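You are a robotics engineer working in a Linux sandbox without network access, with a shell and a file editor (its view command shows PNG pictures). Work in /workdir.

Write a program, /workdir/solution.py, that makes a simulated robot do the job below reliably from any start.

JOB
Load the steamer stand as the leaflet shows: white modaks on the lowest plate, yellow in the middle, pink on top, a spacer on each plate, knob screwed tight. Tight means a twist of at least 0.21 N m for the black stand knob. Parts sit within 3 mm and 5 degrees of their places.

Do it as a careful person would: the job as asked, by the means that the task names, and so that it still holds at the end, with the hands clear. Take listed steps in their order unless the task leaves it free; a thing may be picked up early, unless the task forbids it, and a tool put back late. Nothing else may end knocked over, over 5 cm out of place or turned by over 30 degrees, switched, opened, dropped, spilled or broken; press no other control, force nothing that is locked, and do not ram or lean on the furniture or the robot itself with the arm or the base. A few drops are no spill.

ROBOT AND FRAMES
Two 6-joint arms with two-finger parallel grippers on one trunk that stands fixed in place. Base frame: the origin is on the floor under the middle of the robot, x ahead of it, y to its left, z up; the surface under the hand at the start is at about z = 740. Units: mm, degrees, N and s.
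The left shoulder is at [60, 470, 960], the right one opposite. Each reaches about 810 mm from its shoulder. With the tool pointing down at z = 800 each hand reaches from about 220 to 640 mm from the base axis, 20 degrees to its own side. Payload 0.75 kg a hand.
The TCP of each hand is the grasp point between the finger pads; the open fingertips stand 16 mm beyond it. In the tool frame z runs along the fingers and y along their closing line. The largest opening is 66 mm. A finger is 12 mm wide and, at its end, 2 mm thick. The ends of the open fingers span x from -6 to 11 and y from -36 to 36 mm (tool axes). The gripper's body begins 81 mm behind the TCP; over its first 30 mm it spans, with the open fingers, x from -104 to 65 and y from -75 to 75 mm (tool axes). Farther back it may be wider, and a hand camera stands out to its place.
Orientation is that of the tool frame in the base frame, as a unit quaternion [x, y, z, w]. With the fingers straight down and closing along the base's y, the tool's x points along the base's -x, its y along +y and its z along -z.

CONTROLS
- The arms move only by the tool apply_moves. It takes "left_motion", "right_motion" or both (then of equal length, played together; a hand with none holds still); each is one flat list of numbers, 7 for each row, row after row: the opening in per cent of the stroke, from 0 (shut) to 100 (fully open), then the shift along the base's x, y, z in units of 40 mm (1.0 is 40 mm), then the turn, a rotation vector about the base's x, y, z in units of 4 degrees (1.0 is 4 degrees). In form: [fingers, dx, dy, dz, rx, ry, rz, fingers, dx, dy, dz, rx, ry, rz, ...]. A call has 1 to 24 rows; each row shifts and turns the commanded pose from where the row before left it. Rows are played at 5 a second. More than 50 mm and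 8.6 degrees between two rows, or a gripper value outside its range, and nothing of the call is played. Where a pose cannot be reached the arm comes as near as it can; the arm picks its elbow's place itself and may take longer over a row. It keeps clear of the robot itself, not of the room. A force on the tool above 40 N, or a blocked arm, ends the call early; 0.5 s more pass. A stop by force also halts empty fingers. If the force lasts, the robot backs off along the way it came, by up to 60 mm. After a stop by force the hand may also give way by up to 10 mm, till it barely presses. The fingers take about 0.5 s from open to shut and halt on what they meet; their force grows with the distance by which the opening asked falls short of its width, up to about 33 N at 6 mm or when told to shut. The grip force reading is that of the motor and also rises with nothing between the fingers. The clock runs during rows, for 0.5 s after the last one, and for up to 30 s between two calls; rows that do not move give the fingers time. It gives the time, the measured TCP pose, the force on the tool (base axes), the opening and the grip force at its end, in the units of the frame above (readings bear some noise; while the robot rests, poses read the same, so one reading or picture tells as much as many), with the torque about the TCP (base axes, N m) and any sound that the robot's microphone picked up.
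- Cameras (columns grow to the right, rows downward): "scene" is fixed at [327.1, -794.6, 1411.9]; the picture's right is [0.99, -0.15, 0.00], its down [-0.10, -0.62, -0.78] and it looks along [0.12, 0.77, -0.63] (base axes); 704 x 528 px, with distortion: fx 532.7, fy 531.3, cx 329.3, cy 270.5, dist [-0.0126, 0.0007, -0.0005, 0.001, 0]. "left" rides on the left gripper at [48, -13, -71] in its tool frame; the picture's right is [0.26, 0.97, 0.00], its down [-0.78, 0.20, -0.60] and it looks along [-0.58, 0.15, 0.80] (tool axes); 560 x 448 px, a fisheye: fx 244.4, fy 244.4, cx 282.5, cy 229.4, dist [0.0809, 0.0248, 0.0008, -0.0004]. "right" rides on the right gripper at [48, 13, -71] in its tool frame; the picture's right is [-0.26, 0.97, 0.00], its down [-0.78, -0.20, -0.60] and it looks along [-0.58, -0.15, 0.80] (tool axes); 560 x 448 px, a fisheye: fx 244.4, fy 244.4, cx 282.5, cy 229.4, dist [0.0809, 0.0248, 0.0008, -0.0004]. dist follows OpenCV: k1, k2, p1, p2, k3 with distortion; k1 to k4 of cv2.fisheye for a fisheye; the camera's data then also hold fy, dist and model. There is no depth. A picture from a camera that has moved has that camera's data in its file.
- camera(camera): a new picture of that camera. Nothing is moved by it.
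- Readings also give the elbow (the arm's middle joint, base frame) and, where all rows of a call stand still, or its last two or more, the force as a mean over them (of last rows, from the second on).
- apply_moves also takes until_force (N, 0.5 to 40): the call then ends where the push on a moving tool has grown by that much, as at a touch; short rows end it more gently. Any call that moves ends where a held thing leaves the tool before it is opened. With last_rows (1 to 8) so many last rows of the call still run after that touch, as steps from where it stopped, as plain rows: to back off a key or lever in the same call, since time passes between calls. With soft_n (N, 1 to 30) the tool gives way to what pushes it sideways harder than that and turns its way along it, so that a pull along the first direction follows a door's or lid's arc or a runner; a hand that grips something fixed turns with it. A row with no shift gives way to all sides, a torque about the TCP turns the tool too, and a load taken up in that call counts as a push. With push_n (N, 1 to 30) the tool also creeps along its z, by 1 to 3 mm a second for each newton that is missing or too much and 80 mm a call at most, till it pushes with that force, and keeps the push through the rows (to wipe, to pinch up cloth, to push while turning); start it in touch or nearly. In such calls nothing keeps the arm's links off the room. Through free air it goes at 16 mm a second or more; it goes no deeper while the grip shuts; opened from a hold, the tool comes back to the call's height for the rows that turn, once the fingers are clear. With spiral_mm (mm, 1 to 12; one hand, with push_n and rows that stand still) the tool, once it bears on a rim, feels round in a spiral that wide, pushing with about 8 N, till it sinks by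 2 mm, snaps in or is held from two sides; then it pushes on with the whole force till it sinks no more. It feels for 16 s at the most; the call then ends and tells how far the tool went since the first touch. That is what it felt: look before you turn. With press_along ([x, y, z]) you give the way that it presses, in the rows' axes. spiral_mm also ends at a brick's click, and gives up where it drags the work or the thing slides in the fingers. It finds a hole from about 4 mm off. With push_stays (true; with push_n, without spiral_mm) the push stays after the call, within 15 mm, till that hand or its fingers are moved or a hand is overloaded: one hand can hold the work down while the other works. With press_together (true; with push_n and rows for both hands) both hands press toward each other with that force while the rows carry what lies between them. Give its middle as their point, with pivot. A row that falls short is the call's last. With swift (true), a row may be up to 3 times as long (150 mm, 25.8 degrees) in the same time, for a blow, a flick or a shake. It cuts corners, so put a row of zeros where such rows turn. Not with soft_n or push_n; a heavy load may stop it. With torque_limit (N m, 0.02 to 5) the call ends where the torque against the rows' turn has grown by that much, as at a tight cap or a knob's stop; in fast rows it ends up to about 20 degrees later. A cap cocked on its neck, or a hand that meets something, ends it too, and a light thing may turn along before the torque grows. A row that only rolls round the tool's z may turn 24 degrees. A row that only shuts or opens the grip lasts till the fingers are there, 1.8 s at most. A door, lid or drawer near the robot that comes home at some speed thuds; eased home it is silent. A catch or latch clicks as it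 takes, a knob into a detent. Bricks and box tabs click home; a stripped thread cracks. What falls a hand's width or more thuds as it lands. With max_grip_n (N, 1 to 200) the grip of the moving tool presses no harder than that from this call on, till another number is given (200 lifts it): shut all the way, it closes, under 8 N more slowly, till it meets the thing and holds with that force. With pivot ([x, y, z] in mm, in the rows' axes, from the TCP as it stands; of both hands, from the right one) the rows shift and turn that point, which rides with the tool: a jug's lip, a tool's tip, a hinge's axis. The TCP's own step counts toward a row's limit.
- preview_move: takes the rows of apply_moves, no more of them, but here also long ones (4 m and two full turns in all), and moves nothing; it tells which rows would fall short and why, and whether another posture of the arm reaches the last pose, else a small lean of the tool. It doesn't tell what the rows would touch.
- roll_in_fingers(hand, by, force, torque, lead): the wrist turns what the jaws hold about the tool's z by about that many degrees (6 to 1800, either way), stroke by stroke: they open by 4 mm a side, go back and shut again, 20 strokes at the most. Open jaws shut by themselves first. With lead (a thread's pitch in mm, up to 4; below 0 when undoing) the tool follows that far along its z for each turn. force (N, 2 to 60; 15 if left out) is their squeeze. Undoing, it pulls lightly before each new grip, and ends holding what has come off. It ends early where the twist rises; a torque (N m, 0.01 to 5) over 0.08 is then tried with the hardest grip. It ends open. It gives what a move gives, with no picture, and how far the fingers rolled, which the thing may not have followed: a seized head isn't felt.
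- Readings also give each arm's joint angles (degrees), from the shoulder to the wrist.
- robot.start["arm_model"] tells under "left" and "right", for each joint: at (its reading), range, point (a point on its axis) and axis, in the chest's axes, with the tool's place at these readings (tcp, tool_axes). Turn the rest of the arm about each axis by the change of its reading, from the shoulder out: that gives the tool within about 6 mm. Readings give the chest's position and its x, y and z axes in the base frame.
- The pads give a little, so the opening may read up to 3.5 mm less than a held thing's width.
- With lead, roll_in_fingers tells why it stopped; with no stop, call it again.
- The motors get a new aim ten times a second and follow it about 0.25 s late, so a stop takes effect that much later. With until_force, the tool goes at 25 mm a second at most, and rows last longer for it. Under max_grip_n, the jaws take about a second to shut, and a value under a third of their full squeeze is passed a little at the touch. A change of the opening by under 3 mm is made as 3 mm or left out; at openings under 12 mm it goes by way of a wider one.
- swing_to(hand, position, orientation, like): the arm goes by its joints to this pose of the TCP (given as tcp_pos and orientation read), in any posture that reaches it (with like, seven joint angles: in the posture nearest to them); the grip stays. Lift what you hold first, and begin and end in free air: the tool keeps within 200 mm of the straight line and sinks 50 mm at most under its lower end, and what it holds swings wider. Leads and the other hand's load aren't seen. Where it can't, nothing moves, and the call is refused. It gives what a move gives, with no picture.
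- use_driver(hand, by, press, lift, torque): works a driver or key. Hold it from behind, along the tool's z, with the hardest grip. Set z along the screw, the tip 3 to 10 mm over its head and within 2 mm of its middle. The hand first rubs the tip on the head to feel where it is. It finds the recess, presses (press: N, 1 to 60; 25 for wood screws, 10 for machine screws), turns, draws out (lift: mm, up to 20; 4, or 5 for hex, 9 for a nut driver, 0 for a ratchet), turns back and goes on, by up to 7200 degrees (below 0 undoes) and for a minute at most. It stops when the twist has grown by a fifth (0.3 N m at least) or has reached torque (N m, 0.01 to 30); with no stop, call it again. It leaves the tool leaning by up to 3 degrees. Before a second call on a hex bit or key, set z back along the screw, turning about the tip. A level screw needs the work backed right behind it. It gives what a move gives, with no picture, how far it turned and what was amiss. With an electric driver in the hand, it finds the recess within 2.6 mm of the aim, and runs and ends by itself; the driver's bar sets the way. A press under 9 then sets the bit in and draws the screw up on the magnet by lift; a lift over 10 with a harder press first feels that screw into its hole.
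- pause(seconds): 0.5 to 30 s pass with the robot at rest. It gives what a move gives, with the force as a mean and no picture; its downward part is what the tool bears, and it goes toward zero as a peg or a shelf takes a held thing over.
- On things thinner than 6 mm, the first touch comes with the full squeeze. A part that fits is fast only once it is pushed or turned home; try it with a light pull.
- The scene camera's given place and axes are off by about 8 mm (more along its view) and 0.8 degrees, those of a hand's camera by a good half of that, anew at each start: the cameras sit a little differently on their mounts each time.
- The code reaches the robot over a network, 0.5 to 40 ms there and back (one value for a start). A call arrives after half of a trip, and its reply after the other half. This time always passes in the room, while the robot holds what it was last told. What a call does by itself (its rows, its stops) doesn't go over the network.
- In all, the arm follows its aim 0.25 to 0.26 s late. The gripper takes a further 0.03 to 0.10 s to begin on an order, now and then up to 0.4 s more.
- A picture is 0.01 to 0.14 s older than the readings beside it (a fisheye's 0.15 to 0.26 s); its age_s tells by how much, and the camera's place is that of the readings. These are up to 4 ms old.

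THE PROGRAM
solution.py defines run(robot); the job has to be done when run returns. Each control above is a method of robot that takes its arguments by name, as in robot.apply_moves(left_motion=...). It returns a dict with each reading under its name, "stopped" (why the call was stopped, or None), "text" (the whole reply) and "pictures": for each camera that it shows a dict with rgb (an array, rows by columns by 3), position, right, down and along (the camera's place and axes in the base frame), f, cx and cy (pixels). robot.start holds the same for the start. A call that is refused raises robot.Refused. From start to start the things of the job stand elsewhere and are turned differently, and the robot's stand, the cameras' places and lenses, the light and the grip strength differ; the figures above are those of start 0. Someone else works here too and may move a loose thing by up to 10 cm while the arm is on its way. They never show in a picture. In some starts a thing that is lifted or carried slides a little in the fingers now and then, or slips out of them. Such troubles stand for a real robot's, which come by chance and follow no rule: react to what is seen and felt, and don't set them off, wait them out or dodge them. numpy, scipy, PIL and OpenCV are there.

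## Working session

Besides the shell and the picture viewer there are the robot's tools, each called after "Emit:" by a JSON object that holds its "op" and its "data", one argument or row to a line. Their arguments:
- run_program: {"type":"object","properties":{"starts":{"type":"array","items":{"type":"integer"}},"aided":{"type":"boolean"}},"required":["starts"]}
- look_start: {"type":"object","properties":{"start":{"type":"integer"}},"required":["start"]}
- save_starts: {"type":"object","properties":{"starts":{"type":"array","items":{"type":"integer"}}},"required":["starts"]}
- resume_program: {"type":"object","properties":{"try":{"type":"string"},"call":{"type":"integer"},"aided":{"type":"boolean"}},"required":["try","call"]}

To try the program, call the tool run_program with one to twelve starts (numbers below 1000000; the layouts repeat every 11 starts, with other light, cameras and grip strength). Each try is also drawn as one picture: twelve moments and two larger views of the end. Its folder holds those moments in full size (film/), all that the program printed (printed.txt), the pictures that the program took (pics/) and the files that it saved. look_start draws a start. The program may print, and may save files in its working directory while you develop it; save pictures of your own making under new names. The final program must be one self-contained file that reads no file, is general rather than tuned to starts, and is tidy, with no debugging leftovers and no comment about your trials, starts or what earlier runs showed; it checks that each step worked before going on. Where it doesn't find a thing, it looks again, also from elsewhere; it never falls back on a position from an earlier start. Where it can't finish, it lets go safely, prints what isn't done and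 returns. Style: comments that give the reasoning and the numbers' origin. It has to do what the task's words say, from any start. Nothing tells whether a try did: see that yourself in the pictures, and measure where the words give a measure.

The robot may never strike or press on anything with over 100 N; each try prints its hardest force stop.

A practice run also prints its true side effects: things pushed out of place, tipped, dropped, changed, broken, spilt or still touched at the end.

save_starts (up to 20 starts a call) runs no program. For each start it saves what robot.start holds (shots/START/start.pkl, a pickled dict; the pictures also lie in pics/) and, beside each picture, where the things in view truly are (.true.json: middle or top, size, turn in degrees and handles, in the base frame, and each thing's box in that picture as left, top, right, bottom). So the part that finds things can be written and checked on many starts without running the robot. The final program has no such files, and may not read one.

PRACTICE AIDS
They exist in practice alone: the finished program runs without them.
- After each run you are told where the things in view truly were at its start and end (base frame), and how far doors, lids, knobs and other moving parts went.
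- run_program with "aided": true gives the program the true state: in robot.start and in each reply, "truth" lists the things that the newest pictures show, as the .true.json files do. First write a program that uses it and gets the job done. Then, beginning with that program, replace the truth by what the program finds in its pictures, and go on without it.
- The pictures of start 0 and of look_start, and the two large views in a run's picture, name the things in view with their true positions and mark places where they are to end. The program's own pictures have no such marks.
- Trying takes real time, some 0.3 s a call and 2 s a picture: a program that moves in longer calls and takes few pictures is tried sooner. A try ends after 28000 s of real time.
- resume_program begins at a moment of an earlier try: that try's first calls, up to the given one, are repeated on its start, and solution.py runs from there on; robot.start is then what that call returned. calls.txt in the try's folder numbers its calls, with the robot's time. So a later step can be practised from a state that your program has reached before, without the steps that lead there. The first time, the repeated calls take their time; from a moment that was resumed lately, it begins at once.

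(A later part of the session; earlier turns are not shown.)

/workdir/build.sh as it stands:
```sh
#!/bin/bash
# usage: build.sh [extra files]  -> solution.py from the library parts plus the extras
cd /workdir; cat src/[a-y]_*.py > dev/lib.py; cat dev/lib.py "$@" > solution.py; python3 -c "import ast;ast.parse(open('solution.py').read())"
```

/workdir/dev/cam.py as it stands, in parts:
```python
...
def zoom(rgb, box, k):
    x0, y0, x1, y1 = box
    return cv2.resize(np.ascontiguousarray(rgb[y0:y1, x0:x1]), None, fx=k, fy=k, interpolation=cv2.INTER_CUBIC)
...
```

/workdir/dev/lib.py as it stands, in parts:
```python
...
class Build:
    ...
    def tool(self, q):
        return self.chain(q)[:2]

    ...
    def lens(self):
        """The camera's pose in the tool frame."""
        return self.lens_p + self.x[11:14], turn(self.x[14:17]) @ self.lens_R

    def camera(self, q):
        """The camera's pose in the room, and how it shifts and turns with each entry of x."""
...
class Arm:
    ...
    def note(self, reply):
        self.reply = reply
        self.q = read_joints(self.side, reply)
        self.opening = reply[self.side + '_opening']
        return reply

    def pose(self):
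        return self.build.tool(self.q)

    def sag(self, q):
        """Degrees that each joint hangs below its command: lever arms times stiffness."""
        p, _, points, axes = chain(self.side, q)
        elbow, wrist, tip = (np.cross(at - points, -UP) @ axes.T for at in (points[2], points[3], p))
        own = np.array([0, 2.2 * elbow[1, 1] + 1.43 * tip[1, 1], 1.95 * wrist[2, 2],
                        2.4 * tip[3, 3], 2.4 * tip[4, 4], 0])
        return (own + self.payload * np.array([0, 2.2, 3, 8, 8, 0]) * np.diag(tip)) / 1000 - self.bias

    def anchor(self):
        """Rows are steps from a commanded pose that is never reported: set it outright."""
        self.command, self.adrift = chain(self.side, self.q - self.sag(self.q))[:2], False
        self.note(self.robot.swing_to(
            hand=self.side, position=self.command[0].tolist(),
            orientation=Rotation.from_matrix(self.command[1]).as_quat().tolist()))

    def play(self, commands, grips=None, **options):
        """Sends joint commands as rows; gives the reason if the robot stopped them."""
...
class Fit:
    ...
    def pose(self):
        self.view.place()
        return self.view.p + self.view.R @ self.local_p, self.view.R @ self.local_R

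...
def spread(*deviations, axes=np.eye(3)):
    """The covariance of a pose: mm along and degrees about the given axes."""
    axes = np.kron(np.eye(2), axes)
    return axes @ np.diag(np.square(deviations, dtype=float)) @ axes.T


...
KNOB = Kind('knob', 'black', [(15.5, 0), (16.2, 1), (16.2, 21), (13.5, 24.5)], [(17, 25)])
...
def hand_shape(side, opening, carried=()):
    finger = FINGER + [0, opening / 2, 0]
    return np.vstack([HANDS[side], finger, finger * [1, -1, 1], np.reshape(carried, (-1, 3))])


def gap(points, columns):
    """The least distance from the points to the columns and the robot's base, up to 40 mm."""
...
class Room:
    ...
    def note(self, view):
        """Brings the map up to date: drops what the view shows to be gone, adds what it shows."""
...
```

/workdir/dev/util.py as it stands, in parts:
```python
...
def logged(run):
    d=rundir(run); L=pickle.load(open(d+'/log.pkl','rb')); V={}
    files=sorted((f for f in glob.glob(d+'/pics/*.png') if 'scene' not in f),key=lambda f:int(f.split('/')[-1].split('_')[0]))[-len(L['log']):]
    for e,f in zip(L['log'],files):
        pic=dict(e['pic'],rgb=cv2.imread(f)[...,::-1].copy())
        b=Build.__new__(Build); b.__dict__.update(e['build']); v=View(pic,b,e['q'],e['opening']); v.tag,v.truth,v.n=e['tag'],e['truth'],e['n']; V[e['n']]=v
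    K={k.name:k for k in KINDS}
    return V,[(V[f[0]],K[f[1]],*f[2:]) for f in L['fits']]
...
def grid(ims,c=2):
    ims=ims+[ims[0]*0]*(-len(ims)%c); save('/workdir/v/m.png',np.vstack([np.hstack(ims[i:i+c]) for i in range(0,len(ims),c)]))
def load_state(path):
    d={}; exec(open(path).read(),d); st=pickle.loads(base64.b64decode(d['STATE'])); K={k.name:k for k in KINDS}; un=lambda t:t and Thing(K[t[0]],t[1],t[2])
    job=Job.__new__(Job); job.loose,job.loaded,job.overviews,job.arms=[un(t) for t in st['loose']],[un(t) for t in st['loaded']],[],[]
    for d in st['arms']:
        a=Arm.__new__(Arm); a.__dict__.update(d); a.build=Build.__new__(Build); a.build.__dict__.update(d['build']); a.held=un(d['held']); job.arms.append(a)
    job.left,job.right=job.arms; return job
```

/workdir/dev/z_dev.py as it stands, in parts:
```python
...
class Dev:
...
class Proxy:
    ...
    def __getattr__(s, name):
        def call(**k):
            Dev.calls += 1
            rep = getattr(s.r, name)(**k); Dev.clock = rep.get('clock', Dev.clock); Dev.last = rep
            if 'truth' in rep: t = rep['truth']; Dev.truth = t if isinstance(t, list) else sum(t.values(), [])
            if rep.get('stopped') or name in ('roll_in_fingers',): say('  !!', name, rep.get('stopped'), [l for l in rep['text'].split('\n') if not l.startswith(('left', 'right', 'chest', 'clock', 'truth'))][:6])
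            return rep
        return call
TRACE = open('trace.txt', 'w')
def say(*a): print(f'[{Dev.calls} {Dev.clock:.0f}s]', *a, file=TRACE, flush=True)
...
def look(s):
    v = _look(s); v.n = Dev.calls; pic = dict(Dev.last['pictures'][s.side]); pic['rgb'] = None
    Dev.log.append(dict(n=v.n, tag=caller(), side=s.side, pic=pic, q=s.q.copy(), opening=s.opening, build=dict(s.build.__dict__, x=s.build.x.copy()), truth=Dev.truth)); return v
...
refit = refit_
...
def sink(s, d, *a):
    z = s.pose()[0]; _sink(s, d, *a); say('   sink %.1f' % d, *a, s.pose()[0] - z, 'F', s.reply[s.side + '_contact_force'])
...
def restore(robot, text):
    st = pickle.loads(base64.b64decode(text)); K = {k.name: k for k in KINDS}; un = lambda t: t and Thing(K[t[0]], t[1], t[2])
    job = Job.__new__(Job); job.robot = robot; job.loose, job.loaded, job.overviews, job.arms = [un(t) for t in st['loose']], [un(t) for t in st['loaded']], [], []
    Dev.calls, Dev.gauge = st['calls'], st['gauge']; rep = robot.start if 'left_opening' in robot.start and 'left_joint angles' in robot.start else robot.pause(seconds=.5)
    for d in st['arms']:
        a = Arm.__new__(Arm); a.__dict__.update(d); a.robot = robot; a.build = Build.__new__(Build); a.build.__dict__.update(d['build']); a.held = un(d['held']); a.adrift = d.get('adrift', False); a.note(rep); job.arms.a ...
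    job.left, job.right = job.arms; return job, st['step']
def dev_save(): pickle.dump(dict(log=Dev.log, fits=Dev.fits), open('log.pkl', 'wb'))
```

```bash
cd /workdir && sed -n '/^\[59[0-9] /,$p' runs/021_start7/trace.txt | grep -v -e '^  ' -e settle | cut -c1-210 | head -70
```

```text
[591 1245s]    see_plate<carry_modak plate [312.5  -7.9 822.5] lean 0.1 d [-0.3  0.1  0.1 -0.2 -0.2  0. ] holes 10 | est-true [0.3 0.1 0.5] tilt 0
[591 1245s]    carry_modak<fill yellow modak [358.1  10.1 826.6] lean 0.1 d [-1.3  0.6  0.  -0.   0.  -0. ] seen 1.00 share 0.64 fill 1.00 | est-true [ 1.9 -1.2  0.6] tilt 0
[591 1245s]  -> carry_modak [ 1.1 -1.   0. ] TRUE [ 2.2 -2.8  0. ] tilt 0
[591 1245s] carry_modak yellow modak [ 565.8 -310.5  744. ] h-12 t30 h-12 t30 
[591 1245s] take right yellow modak [ 565.8 -310.5  744. ] h-12 t30
[595 1256s]    sight<take yellow modak [ 563.9 -311.7  744.9] lean 0.1 d [-1.9 -1.1  0.9  0.1  0.  -0. ] seen 1.00 share 0.58 fill 1.00 | est-true [-1.2 -1.1  0.9] tilt 0
[598 1261s]    sight<take yellow modak [ 563.7 -310.9  745.6] lean 0.1 d [-0.1  0.8  0.7  0.  -0.  -0.2] seen 1.00 share 0.59 fill 0.97 | est-true [-1.3 -0.3  1.6] tilt 0
[599 1263s]    shut 34.6 4.9 q [ 24.  38.  99. -49.  25.  75.]
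[601 1266s]    check_hold<take yellow modak [ 561.1 -312.4  792.1] lean 0.3 d [-0.1 -0.   0.3 -0.1  0.1  0.1] seen 1.00 share 0.72 fill 0.97 hold [ 7.8 -0.  19.6] | est-true [-2.   0.1  2.1] tilt 0
[604 1273s]    check_hold<carry_modak yellow modak [294.4  39.1 874. ] lean 0.7 d [ 0.1  0.   0.1 -0.  -0.4  0. ] seen 1.00 share 0.72 fill 0.99 hold [ 7.8  0.  19.5] | est-true [-2.6  0.2  0. ] tilt 1
[604 1273s]    see_plate<carry_modak plate [310.8  -8.3 821.7] lean 0.3 d [-1.7 -0.4 -0.8 -0.2  0.3 -0.3] holes 18 | est-true [-1.4 -0.3 -0.3] tilt 0
[606 1277s]    check_hold<carry_modak yellow modak [292.8  38.2 830.4] lean 0.3 d [-0.3  0.1  0.3  0.4 -0.1 -0.4] seen 1.00 share 0.69 fill 0.98 hold [ 7.9  0.1 19.2] | est-true [-3.1  1.4  0.4] tilt 1
[606 1277s]    see_plate<carry_modak plate [311.3  -7.9 821.4] lean 0.2 d [ 0.5  0.5 -0.4  0.1 -0.2  0.1] holes 12 | est-true [-1.   0.2 -0.6] tilt 0
[611 1285s]    see_plate<carry_modak plate [312.3  -8.5 821.5] lean 0.3 d [ 1.  -0.6  0.2 -0.1  0.1  6.7] holes 16 | est-true [-1.   0.5 -0.5] tilt 0
[611 1285s]    carry_modak<fill yellow modak [291.2  36.8 825.4] lean 0.3 d [ 1.5  0.6  0.  -0.   0.   0. ] seen 1.00 share 0.64 fill 1.00 | est-true [-1.8  0.9 -0.6] tilt 0
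[611 1285s]  -> carry_modak [-1.6  0.1  0. ] TRUE [-1.8  0.8  0. ] tilt 0
[611 1285s] carry_modak yellow modak [ 503.6 -231.1  744. ] h30 t10 h-90 t10 
[611 1285s] take right yellow modak [ 503.6 -231.1  744. ] h30 t10
[615 1293s]    sight<take yellow modak NO FIT [ 503.6 -231.1  744. ] | est-true [-75.1  15.4   0. ] tilt 0
[615 1293s] TROUBLE the yellow modak is not where it was
[616 1293s] recover
[618 1298s] search right
[627 1320s] fill yellow modak
[627 1320s] carry_modak yellow modak [ 579.  -246.9  744. ] h24 t10 h84 t10 
[627 1320s] take right yellow modak [ 579.  -246.9  744. ] h24 t10
[630 1326s]    sight<take yellow modak [ 578.8 -247.   744.1] lean 0.0 d [-0.3 -0.1  0.1 -0.   0.   0.3] seen 1.00 share 0.53 fill 1.00 | est-true [ 0.1 -0.6  0.1] tilt 0
[633 1331s]    sight<take yellow modak [ 578.3 -247.3  744.7] lean 0.1 d [-0.5 -0.3  0.6 -0.1 -0.1  0.8] seen 1.00 share 0.52 fill 1.00 | est-true [-0.4 -0.9  0.7] tilt 0
[634 1333s]    shut 35.2 5.9 q [24. 50. 69. -2. 53. -1.]
[636 1336s]    check_hold<take yellow modak [ 578.6 -248.4  791.3] lean 0.9 d [-0.   0.   0.5  0.1 -0.9  0.1] seen 1.00 share 0.61 fill 0.99 hold [ 5.8  0.  21.1] | est-true [-0.1  0.   1.3] tilt 0
[638 1340s]    check_hold<carry_modak yellow modak [333.9 -50.9 873.5] lean 0.4 d [-0.  -0.2  0.4 -0.2  0.2 -0.4] seen 1.00 share 0.62 fill 0.97 hold [ 5.9 -0.  20.6] | est-true [0.4 0.  0.5] tilt 1
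[638 1340s]    see_plate<carry_modak plate [313.8  -7.4 822.5] lean 0.3 d [ 1.5  1.1  1.   0.4 -0.4  0.1] holes 10 | est-true [0.5 1.6 0.5] tilt 0
[640 1344s]    check_hold<carry_modak yellow modak [334.9 -52.1 834.1] lean 0.4 d [-0.1 -0.2  0.3  0.6 -0.2 -0.5] seen 1.00 share 0.73 fill 0.98 hold [ 6.   0.1 20.3] | est-true [-0.6 -1.2  1.1] tilt 1
[640 1344s]    see_plate<carry_modak plate [313.   -8.6 822.3] lean 0.2 d [-0.7 -1.2 -0.2 -0.1  0.4 -0.1] holes 8 | est-true [-0.2  0.4  0.3] tilt 0
[646 1354s]    see_plate<carry_modak plate [312.9  -8.5 822.4] lean 0.1 d [-0.1  0.1  0.1 -0.1 -0.1  0.1] holes 18 | est-true [-0.3  0.5  0.4] tilt 0
[646 1354s]    carry_modak<fill yellow modak [335.3 -52.7 826.4] lean 0.1 d [-0.1  0.4  0.  -0.   0.  -0. ] seen 1.00 share 0.53 fill 0.99 | est-true [-0.2 -0.8  0.4] tilt 0
[646 1354s]  -> carry_modak [-0.1 -0.4  0. ] TRUE [-0.9 -1.7  0. ] tilt 0
[646 1354s] carry_modak yellow modak [ 421.7 -292.6  744. ] h36 t10 h168 t10 
[646 1354s] take right yellow modak [ 421.7 -292.6  744. ] h36 t10
[649 1360s]    sight<take yellow modak [ 422.9 -293.1  743.9] lean 0.1 d [ 1.2 -0.5 -0.1  0.   0.1  0.6] seen 1.00 share 0.44 fill 0.99 | est-true [ 1.   0.3 -0.1] tilt 0
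[652 1365s]    sight<take yellow modak [ 422.7 -293.4  743.4] lean 0.1 d [-0.2 -0.3 -0.5 -0.  -0.  -0.5] seen 1.00 share 0.36 fill 1.00 | est-true [ 0.8  0.  -0.6] tilt 0
[653 1367s]    shut 34.9 4.5 q [28. 36. 98. -4. 59. -8.]
[655 1370s]    check_hold<take yellow modak [ 422.  -295.   790.8] lean 0.8 d [-0.6 -0.4 -0.5  0.3 -0.7  0.3] seen 0.98 share 0.46 fill 1.00 hold [ 0.6  0.  24.3] | est-true [ 0.1  0.4 -1.2] tilt 0
[658 1378s]    check_hold<carry_modak yellow modak [267.6 -29.8 873.2] lean 0.1 d [-0.3 -0.  -0.   0.4 -0.2  0.1] seen 0.97 share 0.35 fill 0.97 hold [ 0.2  0.1 24.3] | est-true [ 0.2  0.5 -2.8] tilt 1
[658 1378s]    see_plate<carry_modak plate [312.8  -8.  821.7] lean 0.4 d [-0.1  0.5 -0.8  0.1  0.4  0.1] holes 13 | est-true [-0.4  1.  -0.3] tilt 0
[660 1381s]    check_hold<carry_modak yellow modak [268.  -29.7 830.7] lean 0.4 d [-0.6  0.1 -0.   0.1 -0.6  0.1] seen 0.95 share 0.21 fill 0.95 hold [-0.3  0.2 24.2] | est-true [-0.4 -0.4 -2.3] tilt 1
[660 1381s]    see_plate<carry_modak plate [312.8  -8.2 821.8] lean 0.5 d [ 0.  -0.2  0.1 -0.1  0.   0. ] holes 10 | est-true [-0.4  0.8 -0.2] tilt 0
[665 1389s]    see_plate<carry_modak plate [312.9  -8.2 821.7] lean 0.6 d [ 0.1 -0.  -0.1 -0.3  0.  -0.1] holes 15 | est-true [-0.3  0.8 -0.3] tilt 0
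[665 1389s]    carry_modak<fill yellow modak [269.7 -30.7 826.2] lean 0.6 d [ 1.3  0.1 -0.  -0.   0.   0. ] seen 1.00 share 0.34 fill 0.88 | est-true [0.3 1.6 0.2] tilt 0
[665 1389s]  -> carry_modak [-1.2  0.5  0. ] TRUE [-0.4  1.4  0. ] tilt 0
[665 1389s] inspect 
[670 1403s]    see_plate<inspect plate [312.4  -8.3 821.8] lean 0.1 d [-0.5 -0.1  0.1  0.3 -0.5  0.1] holes 23 | est-true [-0.8  0.7 -0.2] tilt 0
[670 1403s]    inspect<fill yellow modak [354.8  16.  825.8] lean 0.1 d [-0.8  1.3  0.   0.   0.  -0. ] seen 1.00 share 0.52 fill 0.92 | est-true [-1.3  0.8 -0.2] tilt 0
[670 1403s]    inspect<fill yellow modak [292.5  37.  825.7] lean 0.1 d [ 1.2  0.1 -0.   0.  -0.   0. ] seen 1.00 share 0.31 fill 0.88 | est-true [-0.5  1.1 -0.3] tilt 0
[670 1403s]    inspect<fill yellow modak [332.8 -52.2 825.8] lean 0.1 d [-2.   0.3  0.  -0.  -0.   0. ] seen 1.00 share 0.31 fill 0.94 | est-true [-2.7 -0.3 -0.2] tilt 0
[670 1403s]    inspect<fill yellow modak [268.5 -32.2 825.8] lean 0.1 d [-0.7 -1.4  0.   0.   0.   0. ] seen 1.00 share 0.33 fill 0.83 | est-true [-0.9  0.1 -0.2] tilt 0
[674 1416s]    see_plate<inspect plate [312.6  -8.  822.1] lean 0.2 d [ 0.2  0.3  0.3 -0.1  0.1  0.1] holes 23 | est-true [-0.7  1.   0.1] tilt 0
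[674 1416s]    inspect<fill yellow modak [354.6  16.5 825.9] lean 0.2 d [-1.1  1.4  0.  -0.  -0.   0. ] seen 1.00 share 0.58 fill 0.94 | est-true [-1.5  1.2 -0.1] tilt 0
[674 1416s]    inspect<fill yellow modak [292.6  36.8 826. ] lean 0.2 d [ 1.2 -0.4  0.  -0.  -0.  -0. ] seen 1.00 share 0.41 fill 0.92 | est-true [-0.4  0.9  0. ] tilt 0
[674 1416s]    inspect<fill yellow modak [336.  -52.  826.1] lean 0.2 d [0.9 0.2 0.  0.  0.  0. ] seen 1.00 share 0.34 fill 0.93 | est-true [ 0.5 -0.1  0.1] tilt 0
[674 1416s]    inspect<fill yellow modak [268.3 -31.4 826.2] lean 0.2 d [-1.1 -0.8  0.   0.  -0.  -0. ] seen 1.00 share 0.33 fill 0.88 | est-true [-1.1  0.9  0.2] tilt 0
[674 1416s]  -> inspect yellow modak [ 1.3 -2.7  0. ] TRUE [ 0.8 -2.7  0. ] tilt 0
[674 1416s]  -> inspect yellow modak [-2.5  0.8  0. ] TRUE [-1.8  0.8  0. ] tilt 0
[674 1416s]  -> inspect yellow modak [ 0.3 -0.9  0. ] TRUE [-0.9 -1.7  0. ] tilt 0
[674 1416s]  -> inspect yellow modak [0.1 1.1 0. ] TRUE [-0.4  1.4  0. ] tilt 0
[674 1416s] carry_modak yellow modak [354.8  16.4 825.9] h18 t10 h12 t10 
[674 1416s] take right yellow modak [354.8  16.4 825.9] h18 t10
[678 1427s]    sight<take yellow modak [352.9  15.6 826. ] lean 0.1 d [-1.9 -0.8  0.1  0.   0.   0.2] seen 1.00 share 0.48 fill 0.97 | est-true [-3.2  0.4  0. ] tilt 0
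[684 1436s]    sight<take yellow modak [354.   15.1 827. ] lean 0.1 d [ 1.1 -0.5  1.  -0.  -0.1 -0.2] seen 1.00 share 0.61 fill 0.98 | est-true [-2.1 -0.1  1. ] tilt 0
[689 1443s]    sight<take yellow modak [354.   14.9 827.1] lean 0.2 d [ 0.  -0.3  0.1 -0.  -0.  -0.2] seen 1.00 share 0.62 fill 0.99 | est-true [-2.1 -0.4  1.1] tilt 0
[694 1450s]    sight<take yellow modak [354.1  14.9 827.1] lean 0.3 d [ 0.1  0.   0.  -0.1 -0.1  0.1] seen 1.00 share 0.55 fill 0.98 | est-true [-2.  -0.3  1.1] tilt 0
```

```bash
cd /workdir && sed -n '/^\[678 /,$p' runs/021_start7/trace.txt | grep -e settle -e TROUBLE -e '] take' -e shut| cut -c1-150 | head -20; echo; sed -n '/^\[134[0-9] /,$p' runs/021_start1/trace.txt | grep -e settle -e TROUBLE -e '] take' -e shut -e 'NO FIT' | cut -c1-150 | head -20; python3 - <<'EOF'
import sys; sys.path.insert(0,'dev')
from util import *
V,F=logged('021_start7'); ims=[]
for n in 684,694: print(V[n].q); ims.append(zoom(V[n].rgb.astype(np.uint8),(0,0,560,448),1.1))
V,F=logged('021_start1'); 
for n in [n for n in V if 1360<n<1382][-2:]: print(n,V[n].q); ims.append(zoom(V[n].rgb.astype(np.uint8),(0,0,560,448),1.1))
grid(ims)
EOF
```

```text
[683 1436s]    settle False 4 [-0.1 -0.  -3.5 -0.2  0.3  0.1]
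[688 1443s]    settle False 4 [-0.  -1.6 -3.1 -0.7  0.9 -0.1]
[693 1450s]    settle False 4 [ 0.1 -1.  -2.6 -0.2  0.6 -0. ]
[694 1450s] TROUBLE the hand does not get to the yellow modak
[718 1509s] take right yellow modak [354.2  16.5 827.1] h18 t10
[726 1524s]    settle False 4 [-0.1 -1.1 -3.  -0.8  0.4 -0.3]
[731 1531s]    settle False 4 [ 0.1 -1.2 -2.9 -0.8  0.8 -0. ]
[736 1538s]    settle False 4 [-0.1 -1.1 -2.6 -0.5  0.7  0.1]
[737 1538s] TROUBLE the hand does not get to the yellow modak

[1343 2768s]    settle False 6 [ 0.9  2.2  0.8 -1.9  0.2  0.7]
[1347 2774s] take right pink modak [ 511.2 -390.5  744. ] h12 t10
[1351 2783s]    sight<take pink modak NO FIT [ 511.2 -390.5  744. ] | est-true [70.8  1.2  0. ] tilt 0
[1351 2783s] TROUBLE the pink modak is not where it was
[1363 2808s] take right pink modak [ 595.6 -394.2  744. ] h84 t10
[1371 2824s]    settle False 4 [-4.7 -0.6 -3.9  0.3 -0.3  0.9]
[1376 2832s]    settle False 4 [-4.9 -1.3 -4.1  0.2  0.3  0.5]
[1381 2839s]    settle False 4 [-2.2  0.1  1.8  0.3  0.1  0.2]
[1382 2839s] TROUBLE the hand does not get to the pink modak
[1394 2864s] take right pink modak [ 596.3 -394.6  744. ] h-72 t10
[1402 2881s]    settle False 4 [-2.6 -1.1 -0.3  0.1 -0.1 -0.2]
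[1407 2888s]    settle False 4 [-3.5 -0.6 -3.9  0.1 -0.2 -0.5]
[1412 2895s]    settle False 4 [-2.2  0.6 -1.9  0.5 -0.5 -0.7]
[1413 2895s] TROUBLE the hand does not get to the pink modak
[61.67 44.55 61.18 -9.73 68.89 45.63]
[ 61.71  44.58  61.14 -10.07  68.8   45.7 ]
1372 [ 12.52  55.41  56.97 -11.11  70.33 -67.96]
1377 [ 12.55  55.02  57.79 -11.19  69.31 -68.19]
```

View /workdir/v/m.png

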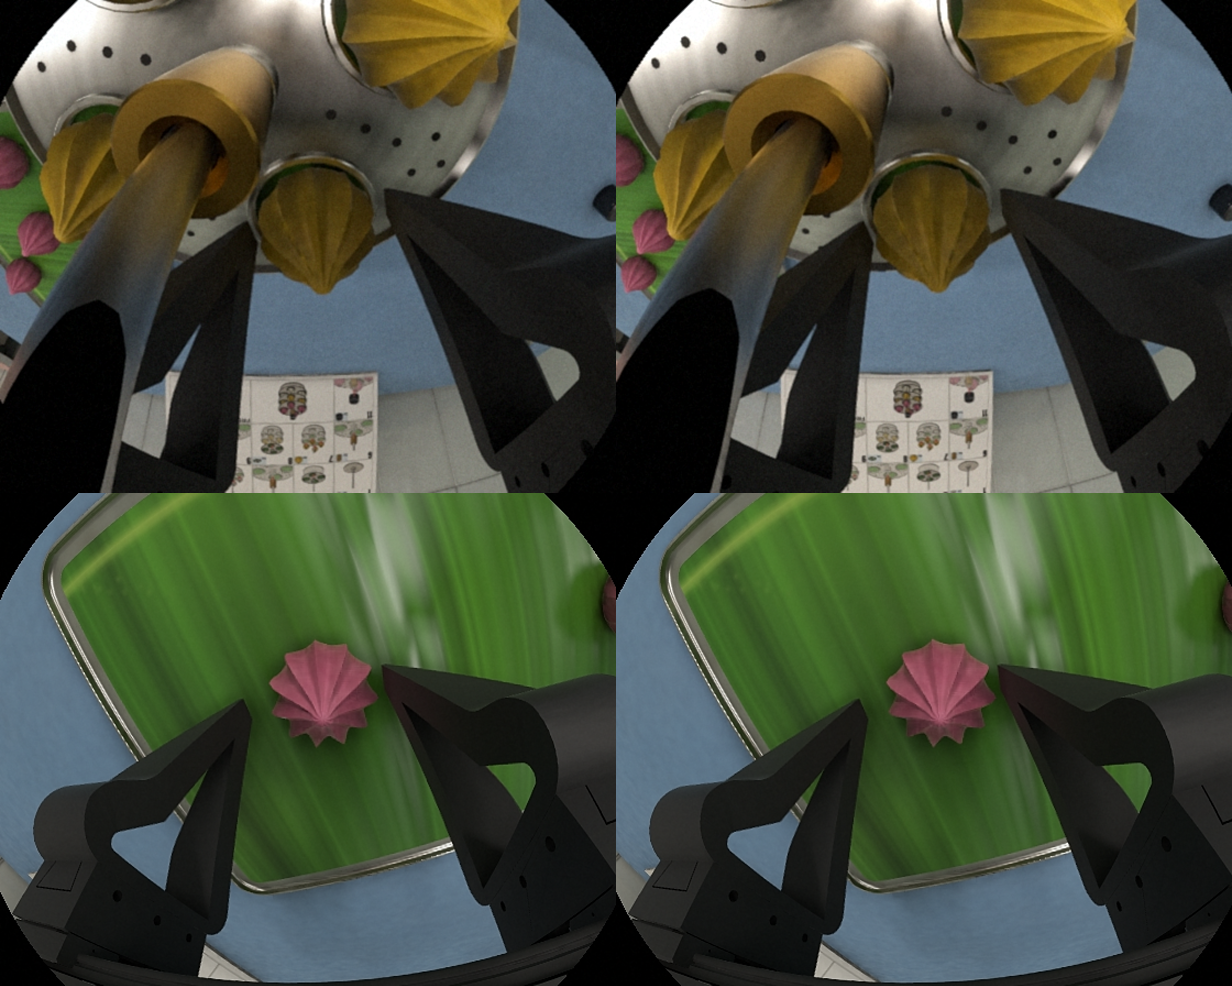

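```bash
cd /workdir && python3 - <<'EOF'
import sys; sys.path.insert(0,'dev')
from util import *
V,F=logged('021_start7')
for n in 678,684,689,694,727,737:
    if n in V:
        v=V[n]; p,R=v.build.tool(v.q); top=np.array([312.6,-8.2,940]); print(n,'rod top in tool',(top-p)@R, 'lens',v.build.lens()[0], 'gap',gap(hand_shape('right',47)@R.T+p,[[312.6,-8.2,4,940]]))
import glob
for f in sorted(glob.glob('runs/021_start1/state_*.py'),key=lambda f:int(f.split('_')[-1][:-3])):
    j=load_state(f); print(f[-12:],j.right.bias,j.left.bias)
EOF
grep -e '] carry_modak' -e '-> ' -e TROUBLE -e '!!' runs/021_start1/trace.txt | sed -n '/^\[[2-9][0-9][0-9] /,$p' | grep -v -e '-> inspect' -e locate_rod | cut -c1-130 | awk '/-> carry/{printf "   %s\n", substr($0,index($0,"carry_modak")+11); next} {printf "%s%s", $0, (/carry_modak/?"":"\n")}' | sed 's/carry_modak//; s/ modak//' | head -50
```

```text
678 rod top in tool [ 40.95 -12.01 -47.05] lens [ 47.82   9.29 -65.05] gap 21.82627071529782
684 rod top in tool [ 30.38  -9.97 -94.67] lens [ 47.82   9.29 -65.05] gap 6.836717957231553
689 rod top in tool [ 30.47 -10.17 -94.74] lens [ 47.82   9.29 -65.05] gap 6.982738981738947
694 rod top in tool [ 30.72 -10.07 -94.78] lens [ 47.82   9.29 -65.05] gap 7.130643438581865
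727 rod top in tool [ 30.02  -9.74 -94.69] lens [ 47.82   9.29 -65.05] gap 6.463266350934069
737 rod top in tool [ 30.57  -9.79 -94.6 ] lens [ 47.82   9.29 -65.05] gap 6.982349066230544
1/state_1.py [-0.14  0.07  0.1  -0.04 -0.01 -0.2 ] [ 0.03  0.05  0.52  0.07 -0.62 -0.03]
1/state_2.py [-0.07  0.29  0.02  0.06 -0.15 -0.2 ] [-0.03  0.23  0.39 -0.99 -0.09  1.11]
1/state_3.py [-0.07  0.29  0.02  0.06 -0.15 -0.2 ] [ 0.03  0.08 -0.08 -0.08 -0.17 -0.08]
1/state_4.py [-0.07  0.29  0.02  0.06 -0.15 -0.2 ] [ 0.13  0.24 -0.09 -0.11 -0.1   0.2 ]
1/state_5.py [-0.07  0.29  0.02  0.06 -0.15 -0.2 ] [ 0.02  0.27 -0.05 -0.05 -0.13  0.05]
1/state_6.py [ 0.11  0.2   0.54 -0.09 -0.82  0.27] [ 0.02  0.27 -0.05 -0.05 -0.13  0.05]
1/state_7.py [ 0.    0.28  0.59 -0.03 -0.88  0.24] [ 0.02  0.27 -0.05 -0.05 -0.13  0.05]
1/state_8.py [ 0.    0.28  0.59 -0.03 -0.88  0.24] [ 0.04  0.38 -0.49 -0.02  0.03 -0.2 ]
1/state_9.py [ 0.    0.28  0.59 -0.03 -0.88  0.24] [ 0.18  0.39 -0.39 -0.08  0.12  0.04]
/state_10.py [ 0.    0.28  0.59 -0.03 -0.88  0.24] [ 0.13  0.41 -0.29 -0.1   0.06 -0.01]
/state_11.py [ 0.47 -0.73 -0.05 -0.12  0.56  0.4 ] [ 0.13  0.41 -0.29 -0.1   0.06 -0.01]
/state_12.py [ 0.33 -0.79 -0.17 -0.01  0.74  0.28] [ 0.13  0.41 -0.29 -0.1   0.06 -0.01]
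/state_13.py [ 0.33 -0.79 -0.17 -0.01  0.74  0.28] [ 0.08  0.33 -0.57  0.26 -0.07 -0.28]
/state_14.py [ 0.33 -0.79 -0.17 -0.01  0.74  0.28] [ 0.06  0.43 -0.39  0.2  -0.32 -0.2 ]
/state_15.py [ 0.33 -0.79 -0.17 -0.01  0.74  0.28] [-0.09  0.44 -0.26  0.11 -0.34 -0.31]
[200 462s]  white [ 656.6 -318.3  744. ] h-12 t40 h138 t40     [-1.4 -0.3  0. ] TRUE [-3.  -1.3  0. ] tilt 0
[221 501s]  white [ 439.2 -323.7  744. ] h42 t0 h84 t0     [-0.4 -1.2 -0. ] TRUE [-1.1 -0.9  0. ] tilt 0
[246 545s]  white [ 440.8 -463.2  744. ] h-6 t10 h-96 t10     [-2.6  2.4 -0. ] TRUE [0.1 1.3 0. ] tilt 0
[268 585s]  white [ 654.8 -388.3  744. ] h162 t10 h180 t10     [ 1.3 -0.1 -0. ] TRUE [ 0.  -0.7  0. ] tilt 0
[301 660s]  white [356.6  16.8 773.7] h0 t0 h0 t0     [ 0.4  1.1 -0. ] TRUE [1.3 1.2 0. ] tilt 0
[331 720s]  white [333.7 -48.6 773.6] h-90 t10 h-96 t10 [342 744s] TROUBLE the white modak is not where it was
[362 791s]  white [293.3  41.5 773.9] h90 t0 h90 t0     [-1.3  1.6 -0. ] TRUE [-1.8  2.6  0. ] tilt 0
[393 853s]  white [333.4 -49.  771.9] h-90 t10 h-96 t10     [-2.3  2.   0. ] TRUE [-0.2  0.4  0. ] tilt 0
[423 914s]  white [297.5  42.9 773.2] h84 t0 h90 t0     [ 0.7 -0.5 -0. ] TRUE [-0.7 -0.   0. ] tilt 0
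[455 978s]  white [333.6 -50.2 773.8] h-90 t10 h-96 t10     [ 1.6  0.9 -0. ] TRUE [ 1.6 -0.4  0. ] tilt 0
[486 1040s]  white [269.2 -24.8 774. ] h180 t0 h180 t0     [ 0.3  0.6 -0. ] TRUE [ 0.  -0.7  0. ] tilt 0
[581 1240s]  yellow [ 583.8 -318.9  744. ] h90 t40 h138 t40     [ 0.2 -1.   0. ] TRUE [ 0.8 -1.7  0. ] tilt 0
[601 1276s]  yellow [ 655.6 -460.2  744. ] h24 t30 h-12 t30     [-1.4 -0.4  0. ] TRUE [-2.8  0.4  0. ] tilt 0
[624 1319s]  yellow [ 584.7 -390.8  744. ] h42 t10 h78 t10     [0. 0. 0.] TRUE [-0.4 -0.2  0. ] tilt 0
[644 1357s]  yellow [ 513.  -461.2  744. ] h-24 t10 h168 t10     [ 1.1 -0.  -0. ] TRUE [ 1.6 -0.4  0. ] tilt 0
[677 1429s]  yellow [356.4  15.3 825.7] h138 t40 h138 t40 [699 1464s] TROUBLE the plate is not where it was
[725 1522s]  yellow [296.6  40.5 825.6] h-12 t30 h-12 t30     [0.4 1.3 0. ] TRUE [-1.   1.5  0. ] tilt 0
[757 1585s]  yellow [355.1  12.2 828. ] h180 t0 h-6 t0     [-1.2  0.3 -0. ] TRUE [-2.   0.3  0. ] tilt 0
[789 1650s]  yellow [296.4  39.4 825.6] h-18 t30 h-12 t30     [-0.5  0.7  0. ] TRUE [-2.3  1.   0. ] tilt 0
[820 1712s]  yellow [296.5  40.3 825.6] h-18 t30 h-12 t30     [-1.9 -0.7  0. ] TRUE [-3.1 -0.8  0. ] tilt 0
[851 1776s]  yellow [297.1  42.  825.6] h-12 t30 h-12 t30     [-1.6 -0.5  0. ] TRUE [-2.7  0.1  0. ] tilt 0
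[881 1836s]  yellow [297.1  41.3 825.6] h-12 t30 h-12 t30     [-0.2  0.6  0. ] TRUE [-1.4  0.6  0. ] tilt 0
[911 1898s]  yellow [295.4  39.9 825.7] h-12 t30 h-12 t30     [ 0.2 -0.1  0. ] TRUE [-1.4  0.6  0. ] tilt 0
[941 1960s]  yellow [295.8  39.4 825.7] h-18 t30 h-12 t30     [-1.4 -0.9  0. ] TRUE [-2.7  0.1  0. ] tilt 0
[971 2021s]  yellow [296.2  41.7 825.8] h-12 t30 h-12 t30     [-0.7  0.5  0. ] TRUE [-2.3  1.   0. ] tilt 0
[1002 2085s]  yellow [296.8  40.2 825.9] h-18 t30 h-12 t30     [-1.   0.5  0. ] TRUE [-2.3  1.   0. ] tilt 0
[1033 2148s]  yellow [296.7  40.5 825.7] h-12 t30 h-12 t30     [-2.1 -0.6  0. ] TRUE [-3.6  0.5  0. ] tilt 0
[1059 2204s]  yellow [297.2  41.8 825.4] h-12 t30 h-12 t30     [-2.4 -0.7  0. ] TRUE [-4.  -0.4  0. ] tilt 0
[1078 2241s] TROUBLE a yellow does not stay in its place
[1098 2288s]  yellow [298.   41.8 825.5] h-12 t30 h-12 t30     [-0.8  1.4  0. ] TRUE [-1.9  1.9  0. ] tilt 0
[1128 2349s]  yellow [297.3  38.8 825.6] h-18 t30 h-12 t30     [-1.1  0.6  0. ] TRUE [-2.3  1.   0. ] tilt 0
[1156 2408s]  yellow [297.2  40.5 825.7] h-18 t30 h-12 t30     [-1.6 -0.4  0. ] TRUE [-2.7  0.1  0. ] tilt 0
[1182 2463s]  yellow [297.1  41.4 825.7] h-12 t30 h-12 t30     [-0.6 -1.5  0. ] TRUE [-2.2 -1.2  0. ] tilt 0
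[1289 2675s]  pink [ 584.  -461.2  744. ] h-12 t20 h24 t20     [0.6 0.1 0. ] TRUE [ 2.2 -0.3  0. ] tilt 0
[1323 2732s]  pink [ 511.3 -319.4  744. ] h54 t20 h108 t20     [-2.6 -1.7  0. ] TRUE [-2.8 -1.   0. ] tilt 0
[1347 2774s]  pink [ 511.2 -390.5  744. ] h12 t10 h108 t10 [1351 2783s] TROUBLE the pink modak is not where it was
[1363 2808s]  pink [ 595.6 -394.2  744. ] h84 t10 h108 t10 [1382 2839s] TROUBLE the hand does not get to the pink modak
[1394 2864s]  pink [ 596.3 -394.6  744. ] h-72 t10 h108 t10 [1413 2895s] TROUBLE the hand does not get to the pink modak
```

```bash
cd /workdir && for s in 0 1 2 3 4 7; do echo "start $s: true $(grep -c 'settle True' runs/021_start$s/trace.txt) false $(grep -c 'settle False' runs/021_start$s/trace.txt) mean $(grep settle runs/021_start$s/trace.txt | awk '{s+=$5} END{print s/NR}')"; done; grep 'settle False' runs/021_start1/trace.txt | cut -c1-90 | tail -22; cat runs/021_start1/calls.txt | awk '{print $4}' | sort | uniq -c; grep -n 'swing' runs/021_start1/calls.txt; sed -n 1,40p dev/sag3.py
```

```text
start 0: true 47 false 4 mean 2.70588
start 1: true 71 false 24 mean 2.76842
start 2: true 10 false 0 mean 3
start 3: true 11 false 0 mean 1.72727
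start 4: true 10 false 1 mean 3.45455
start 7: true 38 false 12 mean 2.66
[111 278s]    settle False 4 [ 0.8 -1.2  1.3 -0.1 -0.2  1.7]
[242 540s]    settle False 6 [ 0.5  0.5  1.2 -0.1 -0.3  0.4]
[371 810s]    settle False 4 [ 0.4 -1.2 -0.1 -0.1 -0.4  0.1]
[686 1446s]    settle False 4 [ 2.3  0.9  1.5 -0.1 -0.2  1.4]
[691 1452s]    settle False 4 [ 1.4  0.9  2.1 -0.1  0.3  2.2]
[746 1560s]    settle False 6 [ 0.5  0.9  0.9 -0.2  0.1  0.1]
[765 1600s]    settle False 4 [ 0.6  1.7  1.7  0.3  0.2 -0. ]
[809 1687s]    settle False 6 [ 0.1  1.   1.2 -0.1  0.1 -0.5]
[950 1981s]    settle False 4 [ 0.3 -0.9  1.3 -0.  -0.5  0.4]
[1226 2558s]    settle False 4 [ 2.2 -0.4  1.8  0.9  1.1 -0.8]
[1231 2564s]    settle False 4 [ 2.1 -1.3  2.5  0.7  0.8 -1.3]
[1236 2570s]    settle False 4 [ 1.2 -0.6  0.6  1.1  1.2 -1.2]
[1297 2691s]    settle False 4 [-4.4 -0.9 -3.9  0.1 -0.6  0.7]
[1302 2698s]    settle False 4 [-3.8 -1.  -2.  -0.2  0.4  0.5]
[1307 2705s]    settle False 4 [-1.5  0.6 -1.5  0.3 -1.3  0.5]
[1343 2768s]    settle False 6 [ 0.9  2.2  0.8 -1.9  0.2  0.7]
[1371 2824s]    settle False 4 [-4.7 -0.6 -3.9  0.3 -0.3  0.9]
[1376 2832s]    settle False 4 [-4.9 -1.3 -4.1  0.2  0.3  0.5]
[1381 2839s]    settle False 4 [-2.2  0.1  1.8  0.3  0.1  0.2]
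[1402 2881s]    settle False 4 [-2.6 -1.1 -0.3  0.1 -0.1 -0.2]
[1407 2888s]    settle False 4 [-3.5 -0.6 -3.9  0.1 -0.2 -0.5]
[1412 2895s]    settle False 4 [-2.2  0.6 -1.9  0.5 -0.5 -0.7]
   1021 apply_moves
    391 camera
      3 swing_to
1:1 0.7 s swing_to
3:3 6.0 s swing_to
121:121 291.9 s swing_to
import pickle, numpy as np
from kin import *
np.set_printoptions(precision=3, suppress=True, linewidth=200)
def basis(h,q):
    p,R,P,A=fk(h,q,True); e,w=P[2],P[3]
    pts=[(e,1),(w,2),(p,5)]
    B=np.zeros((6,4))
    for i,(c,last) in enumerate(pts):
        for k in range(last+1): B[k,i]=np.cross((c-P[k])/1000,[0,0,-1])@A[k]
    for k in range(6): B[k,3]=np.cross(-R[:,0]*.1,[0,0,-1])@A[k]
    return B
rows=[]
for s in (8,6):
    log=pickle.load(open(f'../runs/007_start{s}/log.pkl','rb'))
    for h in ('left','right'):
        L=[l for l in log if l[0]=='move' and l[1]==h][:-7]
        prev=None
        for _,_,p,R,rep in L:
            q=qread(h,rep); c=ik(h,p,R,q)
            if c is None or rep['stopped'] or np.abs(c-q).max()>3: prev=q; continue
            J=jac(h,q); tau=J[:3].T@np.array(rep[h+'_contact_force'])/D/1000+J[3:].T@np.array(rep[h+'_moment'])
            if prev is not None: rows.append((s,h,q,c-q,q-prev,tau,basis(h,q)))
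            prev=q
E=np.array([r[3] for r in rows]); dq=np.array([r[4] for r in rows]); T=np.array([r[5] for r in rows]); B=np.array([r[6] for r in rows])
for j in range(6):
    cols=[i for i in range(4) if np.abs(B[:,j,i]).max()>1e-6]
    X=np.column_stack([B[:,j,cols],T[:,j]]); x=np.linalg.lstsq(X,E[:,j],rcond=None)[0]
    print(j,'with tau',cols,x,'rms',np.std(E[:,j]-X@x),'kp Nm/rad',1/x[-1]/D)
    m=(np.abs(dq[:,j])>.7)&(np.abs(dq[:,j])<6)
    X=np.column_stack([B[:,j,cols],np.sign(dq[:,j])])[m]; x=np.linalg.lstsq(X,E[m,j],rcond=None)[0]
    print('   slow',m.sum(),x,'rms',np.std(E[m,j]-X@x))
    for key in ((8,'left'),(8,'right'),(6,'left'),(6,'right')):
        k=np.array([r[:2]==key for r in rows])[m]; r=(E[m,j]-X@x)[k]; print('       ',key,'mean %.2f band+ %.2f'%(r.mean(),(r*X[k,-1]).mean()),end='')
    print()
for s in range(11):
    st=pickle.load(open(f'../shots/{s}/start.pkl','rb')); print(st['chest position'],end=' ')
```

```bash
cd /workdir && python3 - <<'EOF'
p='dev/z_dev.py'; s=open(p).read()
old=s[s.index("            if rep.get('stopped') or name in"):s.index("            return rep\n")]
new='''            extra = [l for l in rep['text'].split('\\n') if l.strip() and not l.startswith(('left', 'right', 'chest', 'clock', 'truth'))]
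            if name != 'camera' and extra: say('  !!', name, [l[:200] for l in extra[:6]])
'''
s=s.replace(old,new); open(p,'w').write(s)
EOF
cat > dev/e11.py <<'EOF'
def tr():
    return [(t['name'][-6:], t['centre'], t['yaw']) for t in Dev.truth if 'knob' in t['name'] or 'foot' in t['name']]
def st(arm, tag):
    r = arm.reply; say(tag, arm.pose()[0], 'q', arm.q, 'M', r['left_moment'], 'F', r['left_contact_force'], 'open', arm.opening, r['left_gripper_force'])
def run(robot):
    robot = Proxy(robot); job, first = restore(robot, STATE); Dev.job = job; arm = job.left
    try:
        arm.sink(10); st(arm, 'sunk'); robot.camera(camera='scene'); say(tr())
        for by, k in (90, {}), (360, {}), (360, dict(lead=1.25)), (720, dict(lead=1.25, torque=.3)):
            arm.note(robot.roll_in_fingers(hand='left', by=by, force=15, **k)); st(arm, f'rolled {by} {k}')
            robot.camera(camera='scene'); say(tr())
    except Exception: traceback.print_exc(file=TRACE)
    finally: dev_save(); TRACE.flush()
EOF
./build.sh dev/z_dev.py runs/021_start0/state_100.py dev/e11.py
```

```text
(no output)
```

Emit:
{"op": "resume_program", "data": {
  "try": "021_start0",
  "call": 768,
  "aided": true
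}}

```text
start 0: the program ran to its end; ended at 1729 s after 10 calls; force stops 0; side effects: mo knob is still touched; picture: runs/022_start0/film.png
truly, at the start (base frame, mm): steamer stand foot middle [551.0, -63.0, 840.0], turned -96.0 degrees; steamer plate middle [435.0, 147.0, 750.0], turned -78.0 degrees; brass spacer middle [369.0, 281.0, 756.0], turned -13.0 degrees; white modak middle [387.0, -437.0, 764.0], turned 1.0 degrees; white modak middle [345.0, -300.0, 764.0], turned -73.0 degrees; white modak middle [551.0, -236.0, 764.0], turned -100.0 degrees; white modak middle [573.0, -305.0, 764.0], turned -63.0 degrees; steamer plate middle [692.0, 129.0, 750.0], turned -85.0 degrees; brass spacer middle [506.0, 394.0, 756.0], turned 106.0 degrees; yellow modak middle [594.0, -374.0, 764.0], turned -26.0 degrees; yellow modak middle [504.0, -326.0, 764.0], turned -174.0 degrees; yellow modak middle [456.0, -416.0, 764.0], turned 112.0 degrees; yellow modak middle [483.0, -257.0, 764.0], turned 149.0 degrees; steamer plate middle [681.0, 376.0, 750.0], turned 145.0 degrees; brass spacer middle [302.0, 220.0, 756.0], turned 136.0 degrees; pink modak middle [414.0, -278.0, 764.0], turned 38.0 degrees
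truly, at the end (base frame, mm): steamer stand foot middle [308.0, -6.0, 840.0], turned -77.0 degrees; steamer plate middle [308.0, -5.0, 780.0], turned 157.0 degrees; brass spacer middle [308.0, -6.0, 806.0], turned 17.0 degrees; white modak middle [261.0, -24.0, 794.0], turned -166.0 degrees; white modak middle [326.0, -53.0, 794.0], turned 162.0 degrees; steamer plate middle [308.0, -5.0, 884.0], turned -29.0 degrees; yellow modak middle [325.0, -53.0, 846.0], turned -114.0 degrees; yellow modak middle [259.0, -23.0, 846.0], turned -81.0 degrees; steamer plate middle [308.0, -6.0, 832.0], turned -24.0 degrees; brass spacer middle [308.0, -6.0, 858.0], turned -170.0 degrees; pink modak middle [357.0, 8.0, 898.0], turned 63.0 degrees; pink modak middle [260.0, -20.0, 898.0], turned 69.0 degrees; pink modak middle [321.0, -52.0, 898.0], turned 54.0 degrees; black stand knob middle [308.0, -6.0, 946.0], turned 5.0 degrees; steel tray with a banana leaf middle [469.0, -337.0, 744.0], turned -73.0 degrees
```

```bash
cd /workdir; cat runs/022_start0/trace.txt | cut -c1-400
```

```text
[769 1596s]    sink 10.0 [ 0.1 -0.3 -6.7] F [0.2, -1.0, 0.4]
[769 1596s] sunk [306.9  -1.9 957.1] q [-64.2  37.6  52.9   1.7  85.7  -4.7] M [-0.07, 0.2, -0.01] F [0.2, -1.0, 0.4] open 30.2 32.5
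[770 1596s] [('d foot', [308.0, -6.0, 840.0], -77.0)]
[771 1603s]   !! roll_in_fingers ['fingers rolled: 90.0', 'strokes: 2']
[771 1603s] rolled 90 {} [306.9  -1.2 957.3] q [-64.2  37.7  52.6   1.8  86.2  85.2] M [-0.09, 0.0, 0.0] F [-4.8, 9.1, -2.9] open 47.2 0.1
[772 1603s] [('d foot', [308.0, -6.0, 840.0], -77.0)]
[773 1675s]   !! roll_in_fingers ['fingers rolled: 165.0', 'strokes: 5']
[773 1675s] rolled 360 {} [309.7  -4.9 943.8] q [-64.5  39.4  52.3   2.7  85.2 152. ] M [-0.05, -0.07, 0.09] F [-2.2, 3.9, 0.1] open 65.9 0.1
[774 1675s] [('d foot', [308.0, -6.0, 840.0], -77.0)]
[775 1704s]   !! roll_in_fingers ['fingers rolled: 3.0', 'strokes: 3', 'stopped: the arm has no room for the strokes']
[775 1704s] rolled 360 {'lead': 1.25} [308.5  -4.8 938.2] q [-64.8  39.4  53.3   3.2  84.3 174.7] M [-0.01, 0.0, 0.25] F [-1.7, 3.5, 0.4] open 28.8 13.0
[776 1704s] [('d foot', [308.0, -6.0, 840.0], -77.0)]
[777 1729s]   !! roll_in_fingers ['fingers rolled: 3.0', 'strokes: 3', 'stopped: the arm has no room for the strokes']
[777 1729s] rolled 720 {'lead': 1.25, 'torque': 0.3} [309.1  -4.9 934.6] q [-65.   39.4  54.1   3.9  83.3 163.2] M [-0.25, -0.01, 0.13] F [-1.1, 3.2, -0.4] open 28.4 12.6
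[778 1729s] [('d foot', [308.0, -6.0, 840.0], -77.0)]
```

```bash
cd /workdir && cat > dev/e11.py <<'EOF'
def tr():
    return [(t['name'][-6:], t['centre'], t['yaw']) for t in Dev.truth if 'knob' in t['name'] or 'foot' in t['name']]
def st(arm, tag):
    r = arm.reply; say(tag, arm.pose()[0], 'q', arm.q, 'M', r['left_moment'], 'F', r['left_contact_force'], 'open', arm.opening, r['left_gripper_force'])
def roll(arm, base, to, step=20., **options):
    n = int(abs(to - arm.q[5]) / step) + 1
    return arm.play([np.r_[base, a] for a in np.r_[np.linspace(arm.q[5], to, n + 1)[1:], to]], **options)
def run(robot):
    robot = Proxy(robot); job, first = restore(robot, STATE); Dev.job = job; arm = job.left
    try:
        arm.sink(10); st(arm, 'sunk'); p, R = arm.pose(); knob = p + R @ arm.hold[0]; say('knob', knob)
        base = (arm.q - arm.sag(arm.q))[:5]
        for k in range(12):
            stop = roll(arm, base, 150, 15, torque_limit=.2); st(arm, 'turned')
            arm.grip = 100 * 42 / 66; arm.play([np.r_[base, arm.q[5]]] * 3)
            if stop: arm.anchor()
            roll(arm, base, -150); st(arm, '  back')
            v = arm.look(); f = refit(v, KNOB, knob, np.eye(3), spread(.3, .3, 3, .3, .3, .3), 5); say(tr())
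            if f: knob = f.pose()[0]
            if stop: break
            arm.grip = 0; arm.play([np.r_[base, arm.q[5]]] * 4)
    except Exception: traceback.print_exc(file=TRACE)
    finally: dev_save(); TRACE.flush()
EOF
./build.sh dev/z_dev.py runs/021_start0/state_100.py dev/e11.py
```

```text
(no output)
```

Emit:
{"op": "resume_program", "data": {
  "try": "021_start0",
  "call": 768,
  "aided": true
}}

```text
start 0: the program ran to its end; ended at 1596 s after 2 calls; force stops 0; side effects: mo knob is still touched; picture: runs/023_start0/film.png
truly, at the start (base frame, mm): steamer stand foot middle [551.0, -63.0, 840.0], turned -96.0 degrees; steamer plate middle [435.0, 147.0, 750.0], turned -78.0 degrees; brass spacer middle [369.0, 281.0, 756.0], turned -13.0 degrees; white modak middle [387.0, -437.0, 764.0], turned 1.0 degrees; white modak middle [345.0, -300.0, 764.0], turned -73.0 degrees; white modak middle [551.0, -236.0, 764.0], turned -100.0 degrees; white modak middle [573.0, -305.0, 764.0], turned -63.0 degrees; steamer plate middle [692.0, 129.0, 750.0], turned -85.0 degrees; brass spacer middle [506.0, 394.0, 756.0], turned 106.0 degrees; yellow modak middle [594.0, -374.0, 764.0], turned -26.0 degrees; yellow modak middle [504.0, -326.0, 764.0], turned -174.0 degrees; yellow modak middle [456.0, -416.0, 764.0], turned 112.0 degrees; yellow modak middle [483.0, -257.0, 764.0], turned 149.0 degrees; steamer plate middle [681.0, 376.0, 750.0], turned 145.0 degrees; brass spacer middle [302.0, 220.0, 756.0], turned 136.0 degrees; pink modak middle [414.0, -278.0, 764.0], turned 38.0 degrees
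truly, at the end (base frame, mm): steamer stand foot middle [308.0, -6.0, 840.0], turned -77.0 degrees; steamer plate middle [308.0, -6.0, 780.0], turned 157.0 degrees; white modak middle [261.0, -24.0, 794.0], turned -166.0 degrees; white modak middle [326.0, -53.0, 794.0], turned 162.0 degrees; steamer plate middle [308.0, -5.0, 884.0], turned -29.0 degrees; brass spacer middle [308.0, -6.0, 910.0], turned 76.0 degrees; yellow modak middle [325.0, -53.0, 846.0], turned -114.0 degrees; yellow modak middle [259.0, -23.0, 846.0], turned -81.0 degrees; steamer plate middle [308.0, -6.0, 832.0], turned -24.0 degrees; pink modak middle [357.0, 8.0, 898.0], turned 63.0 degrees; pink modak middle [260.0, -20.0, 898.0], turned 69.0 degrees; pink modak middle [294.0, 45.0, 898.0], turned -64.0 degrees; pink modak middle [321.0, -52.0, 898.0], turned 54.0 degrees; black stand knob middle [308.0, -6.0, 946.0], turned -105.0 degrees; steel tray with a banana leaf middle [469.0, -337.0, 744.0], turned -73.0 degrees
```

```bash
cd /workdir; cat runs/023_start0/trace.txt | cut -c1-200
```

```text
[769 1596s]    sink 10.0 [ 0.  -0.2 -6.6] F [-3.2, 5.7, -3.0]
[769 1596s] sunk [306.8  -1.9 957.2] q [-64.2  37.5  53.1   1.7  85.6  -4.7] M [-0.27, 0.02, -0.01] F [-3.2, 5.7, -3.0] open 30.2 32.5
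[769 1596s] knob [306.8  -2.3 936.4]
Traceback (most recent call last):
  File "solution.py", line 1707, in run
    stop = roll(arm, base, 150, 15, torque_limit=.2); st(arm, 'turned')
  File "solution.py", line 1700, in roll
    return arm.play([np.r_[base, a] for a in np.r_[np.linspace(arm.q[5], to, n + 1)[1:], to]], **options)
           ~~~~~~~~^^^^^^^^^^^^^^^^^^^^^^^^^^^^^^^^^^^^^^^^^^^^^^^^^^^^^^^^^^^^^^^^^^^^^^^^^^^^^^^^^^^^^^
  File "solution.py", line 264, in play
    reply = self.note(self.robot.apply_moves(
                      ~~~~~~~~~~~~~~~~~~~~~~^
  File "solution.py", line 1604, in call
    rep = getattr(s.r, name)(**k); Dev.clock = rep.get('clock', Dev.clock); Dev.last = rep
Refused: row 1 steps farther than a row can; nothing moved
```

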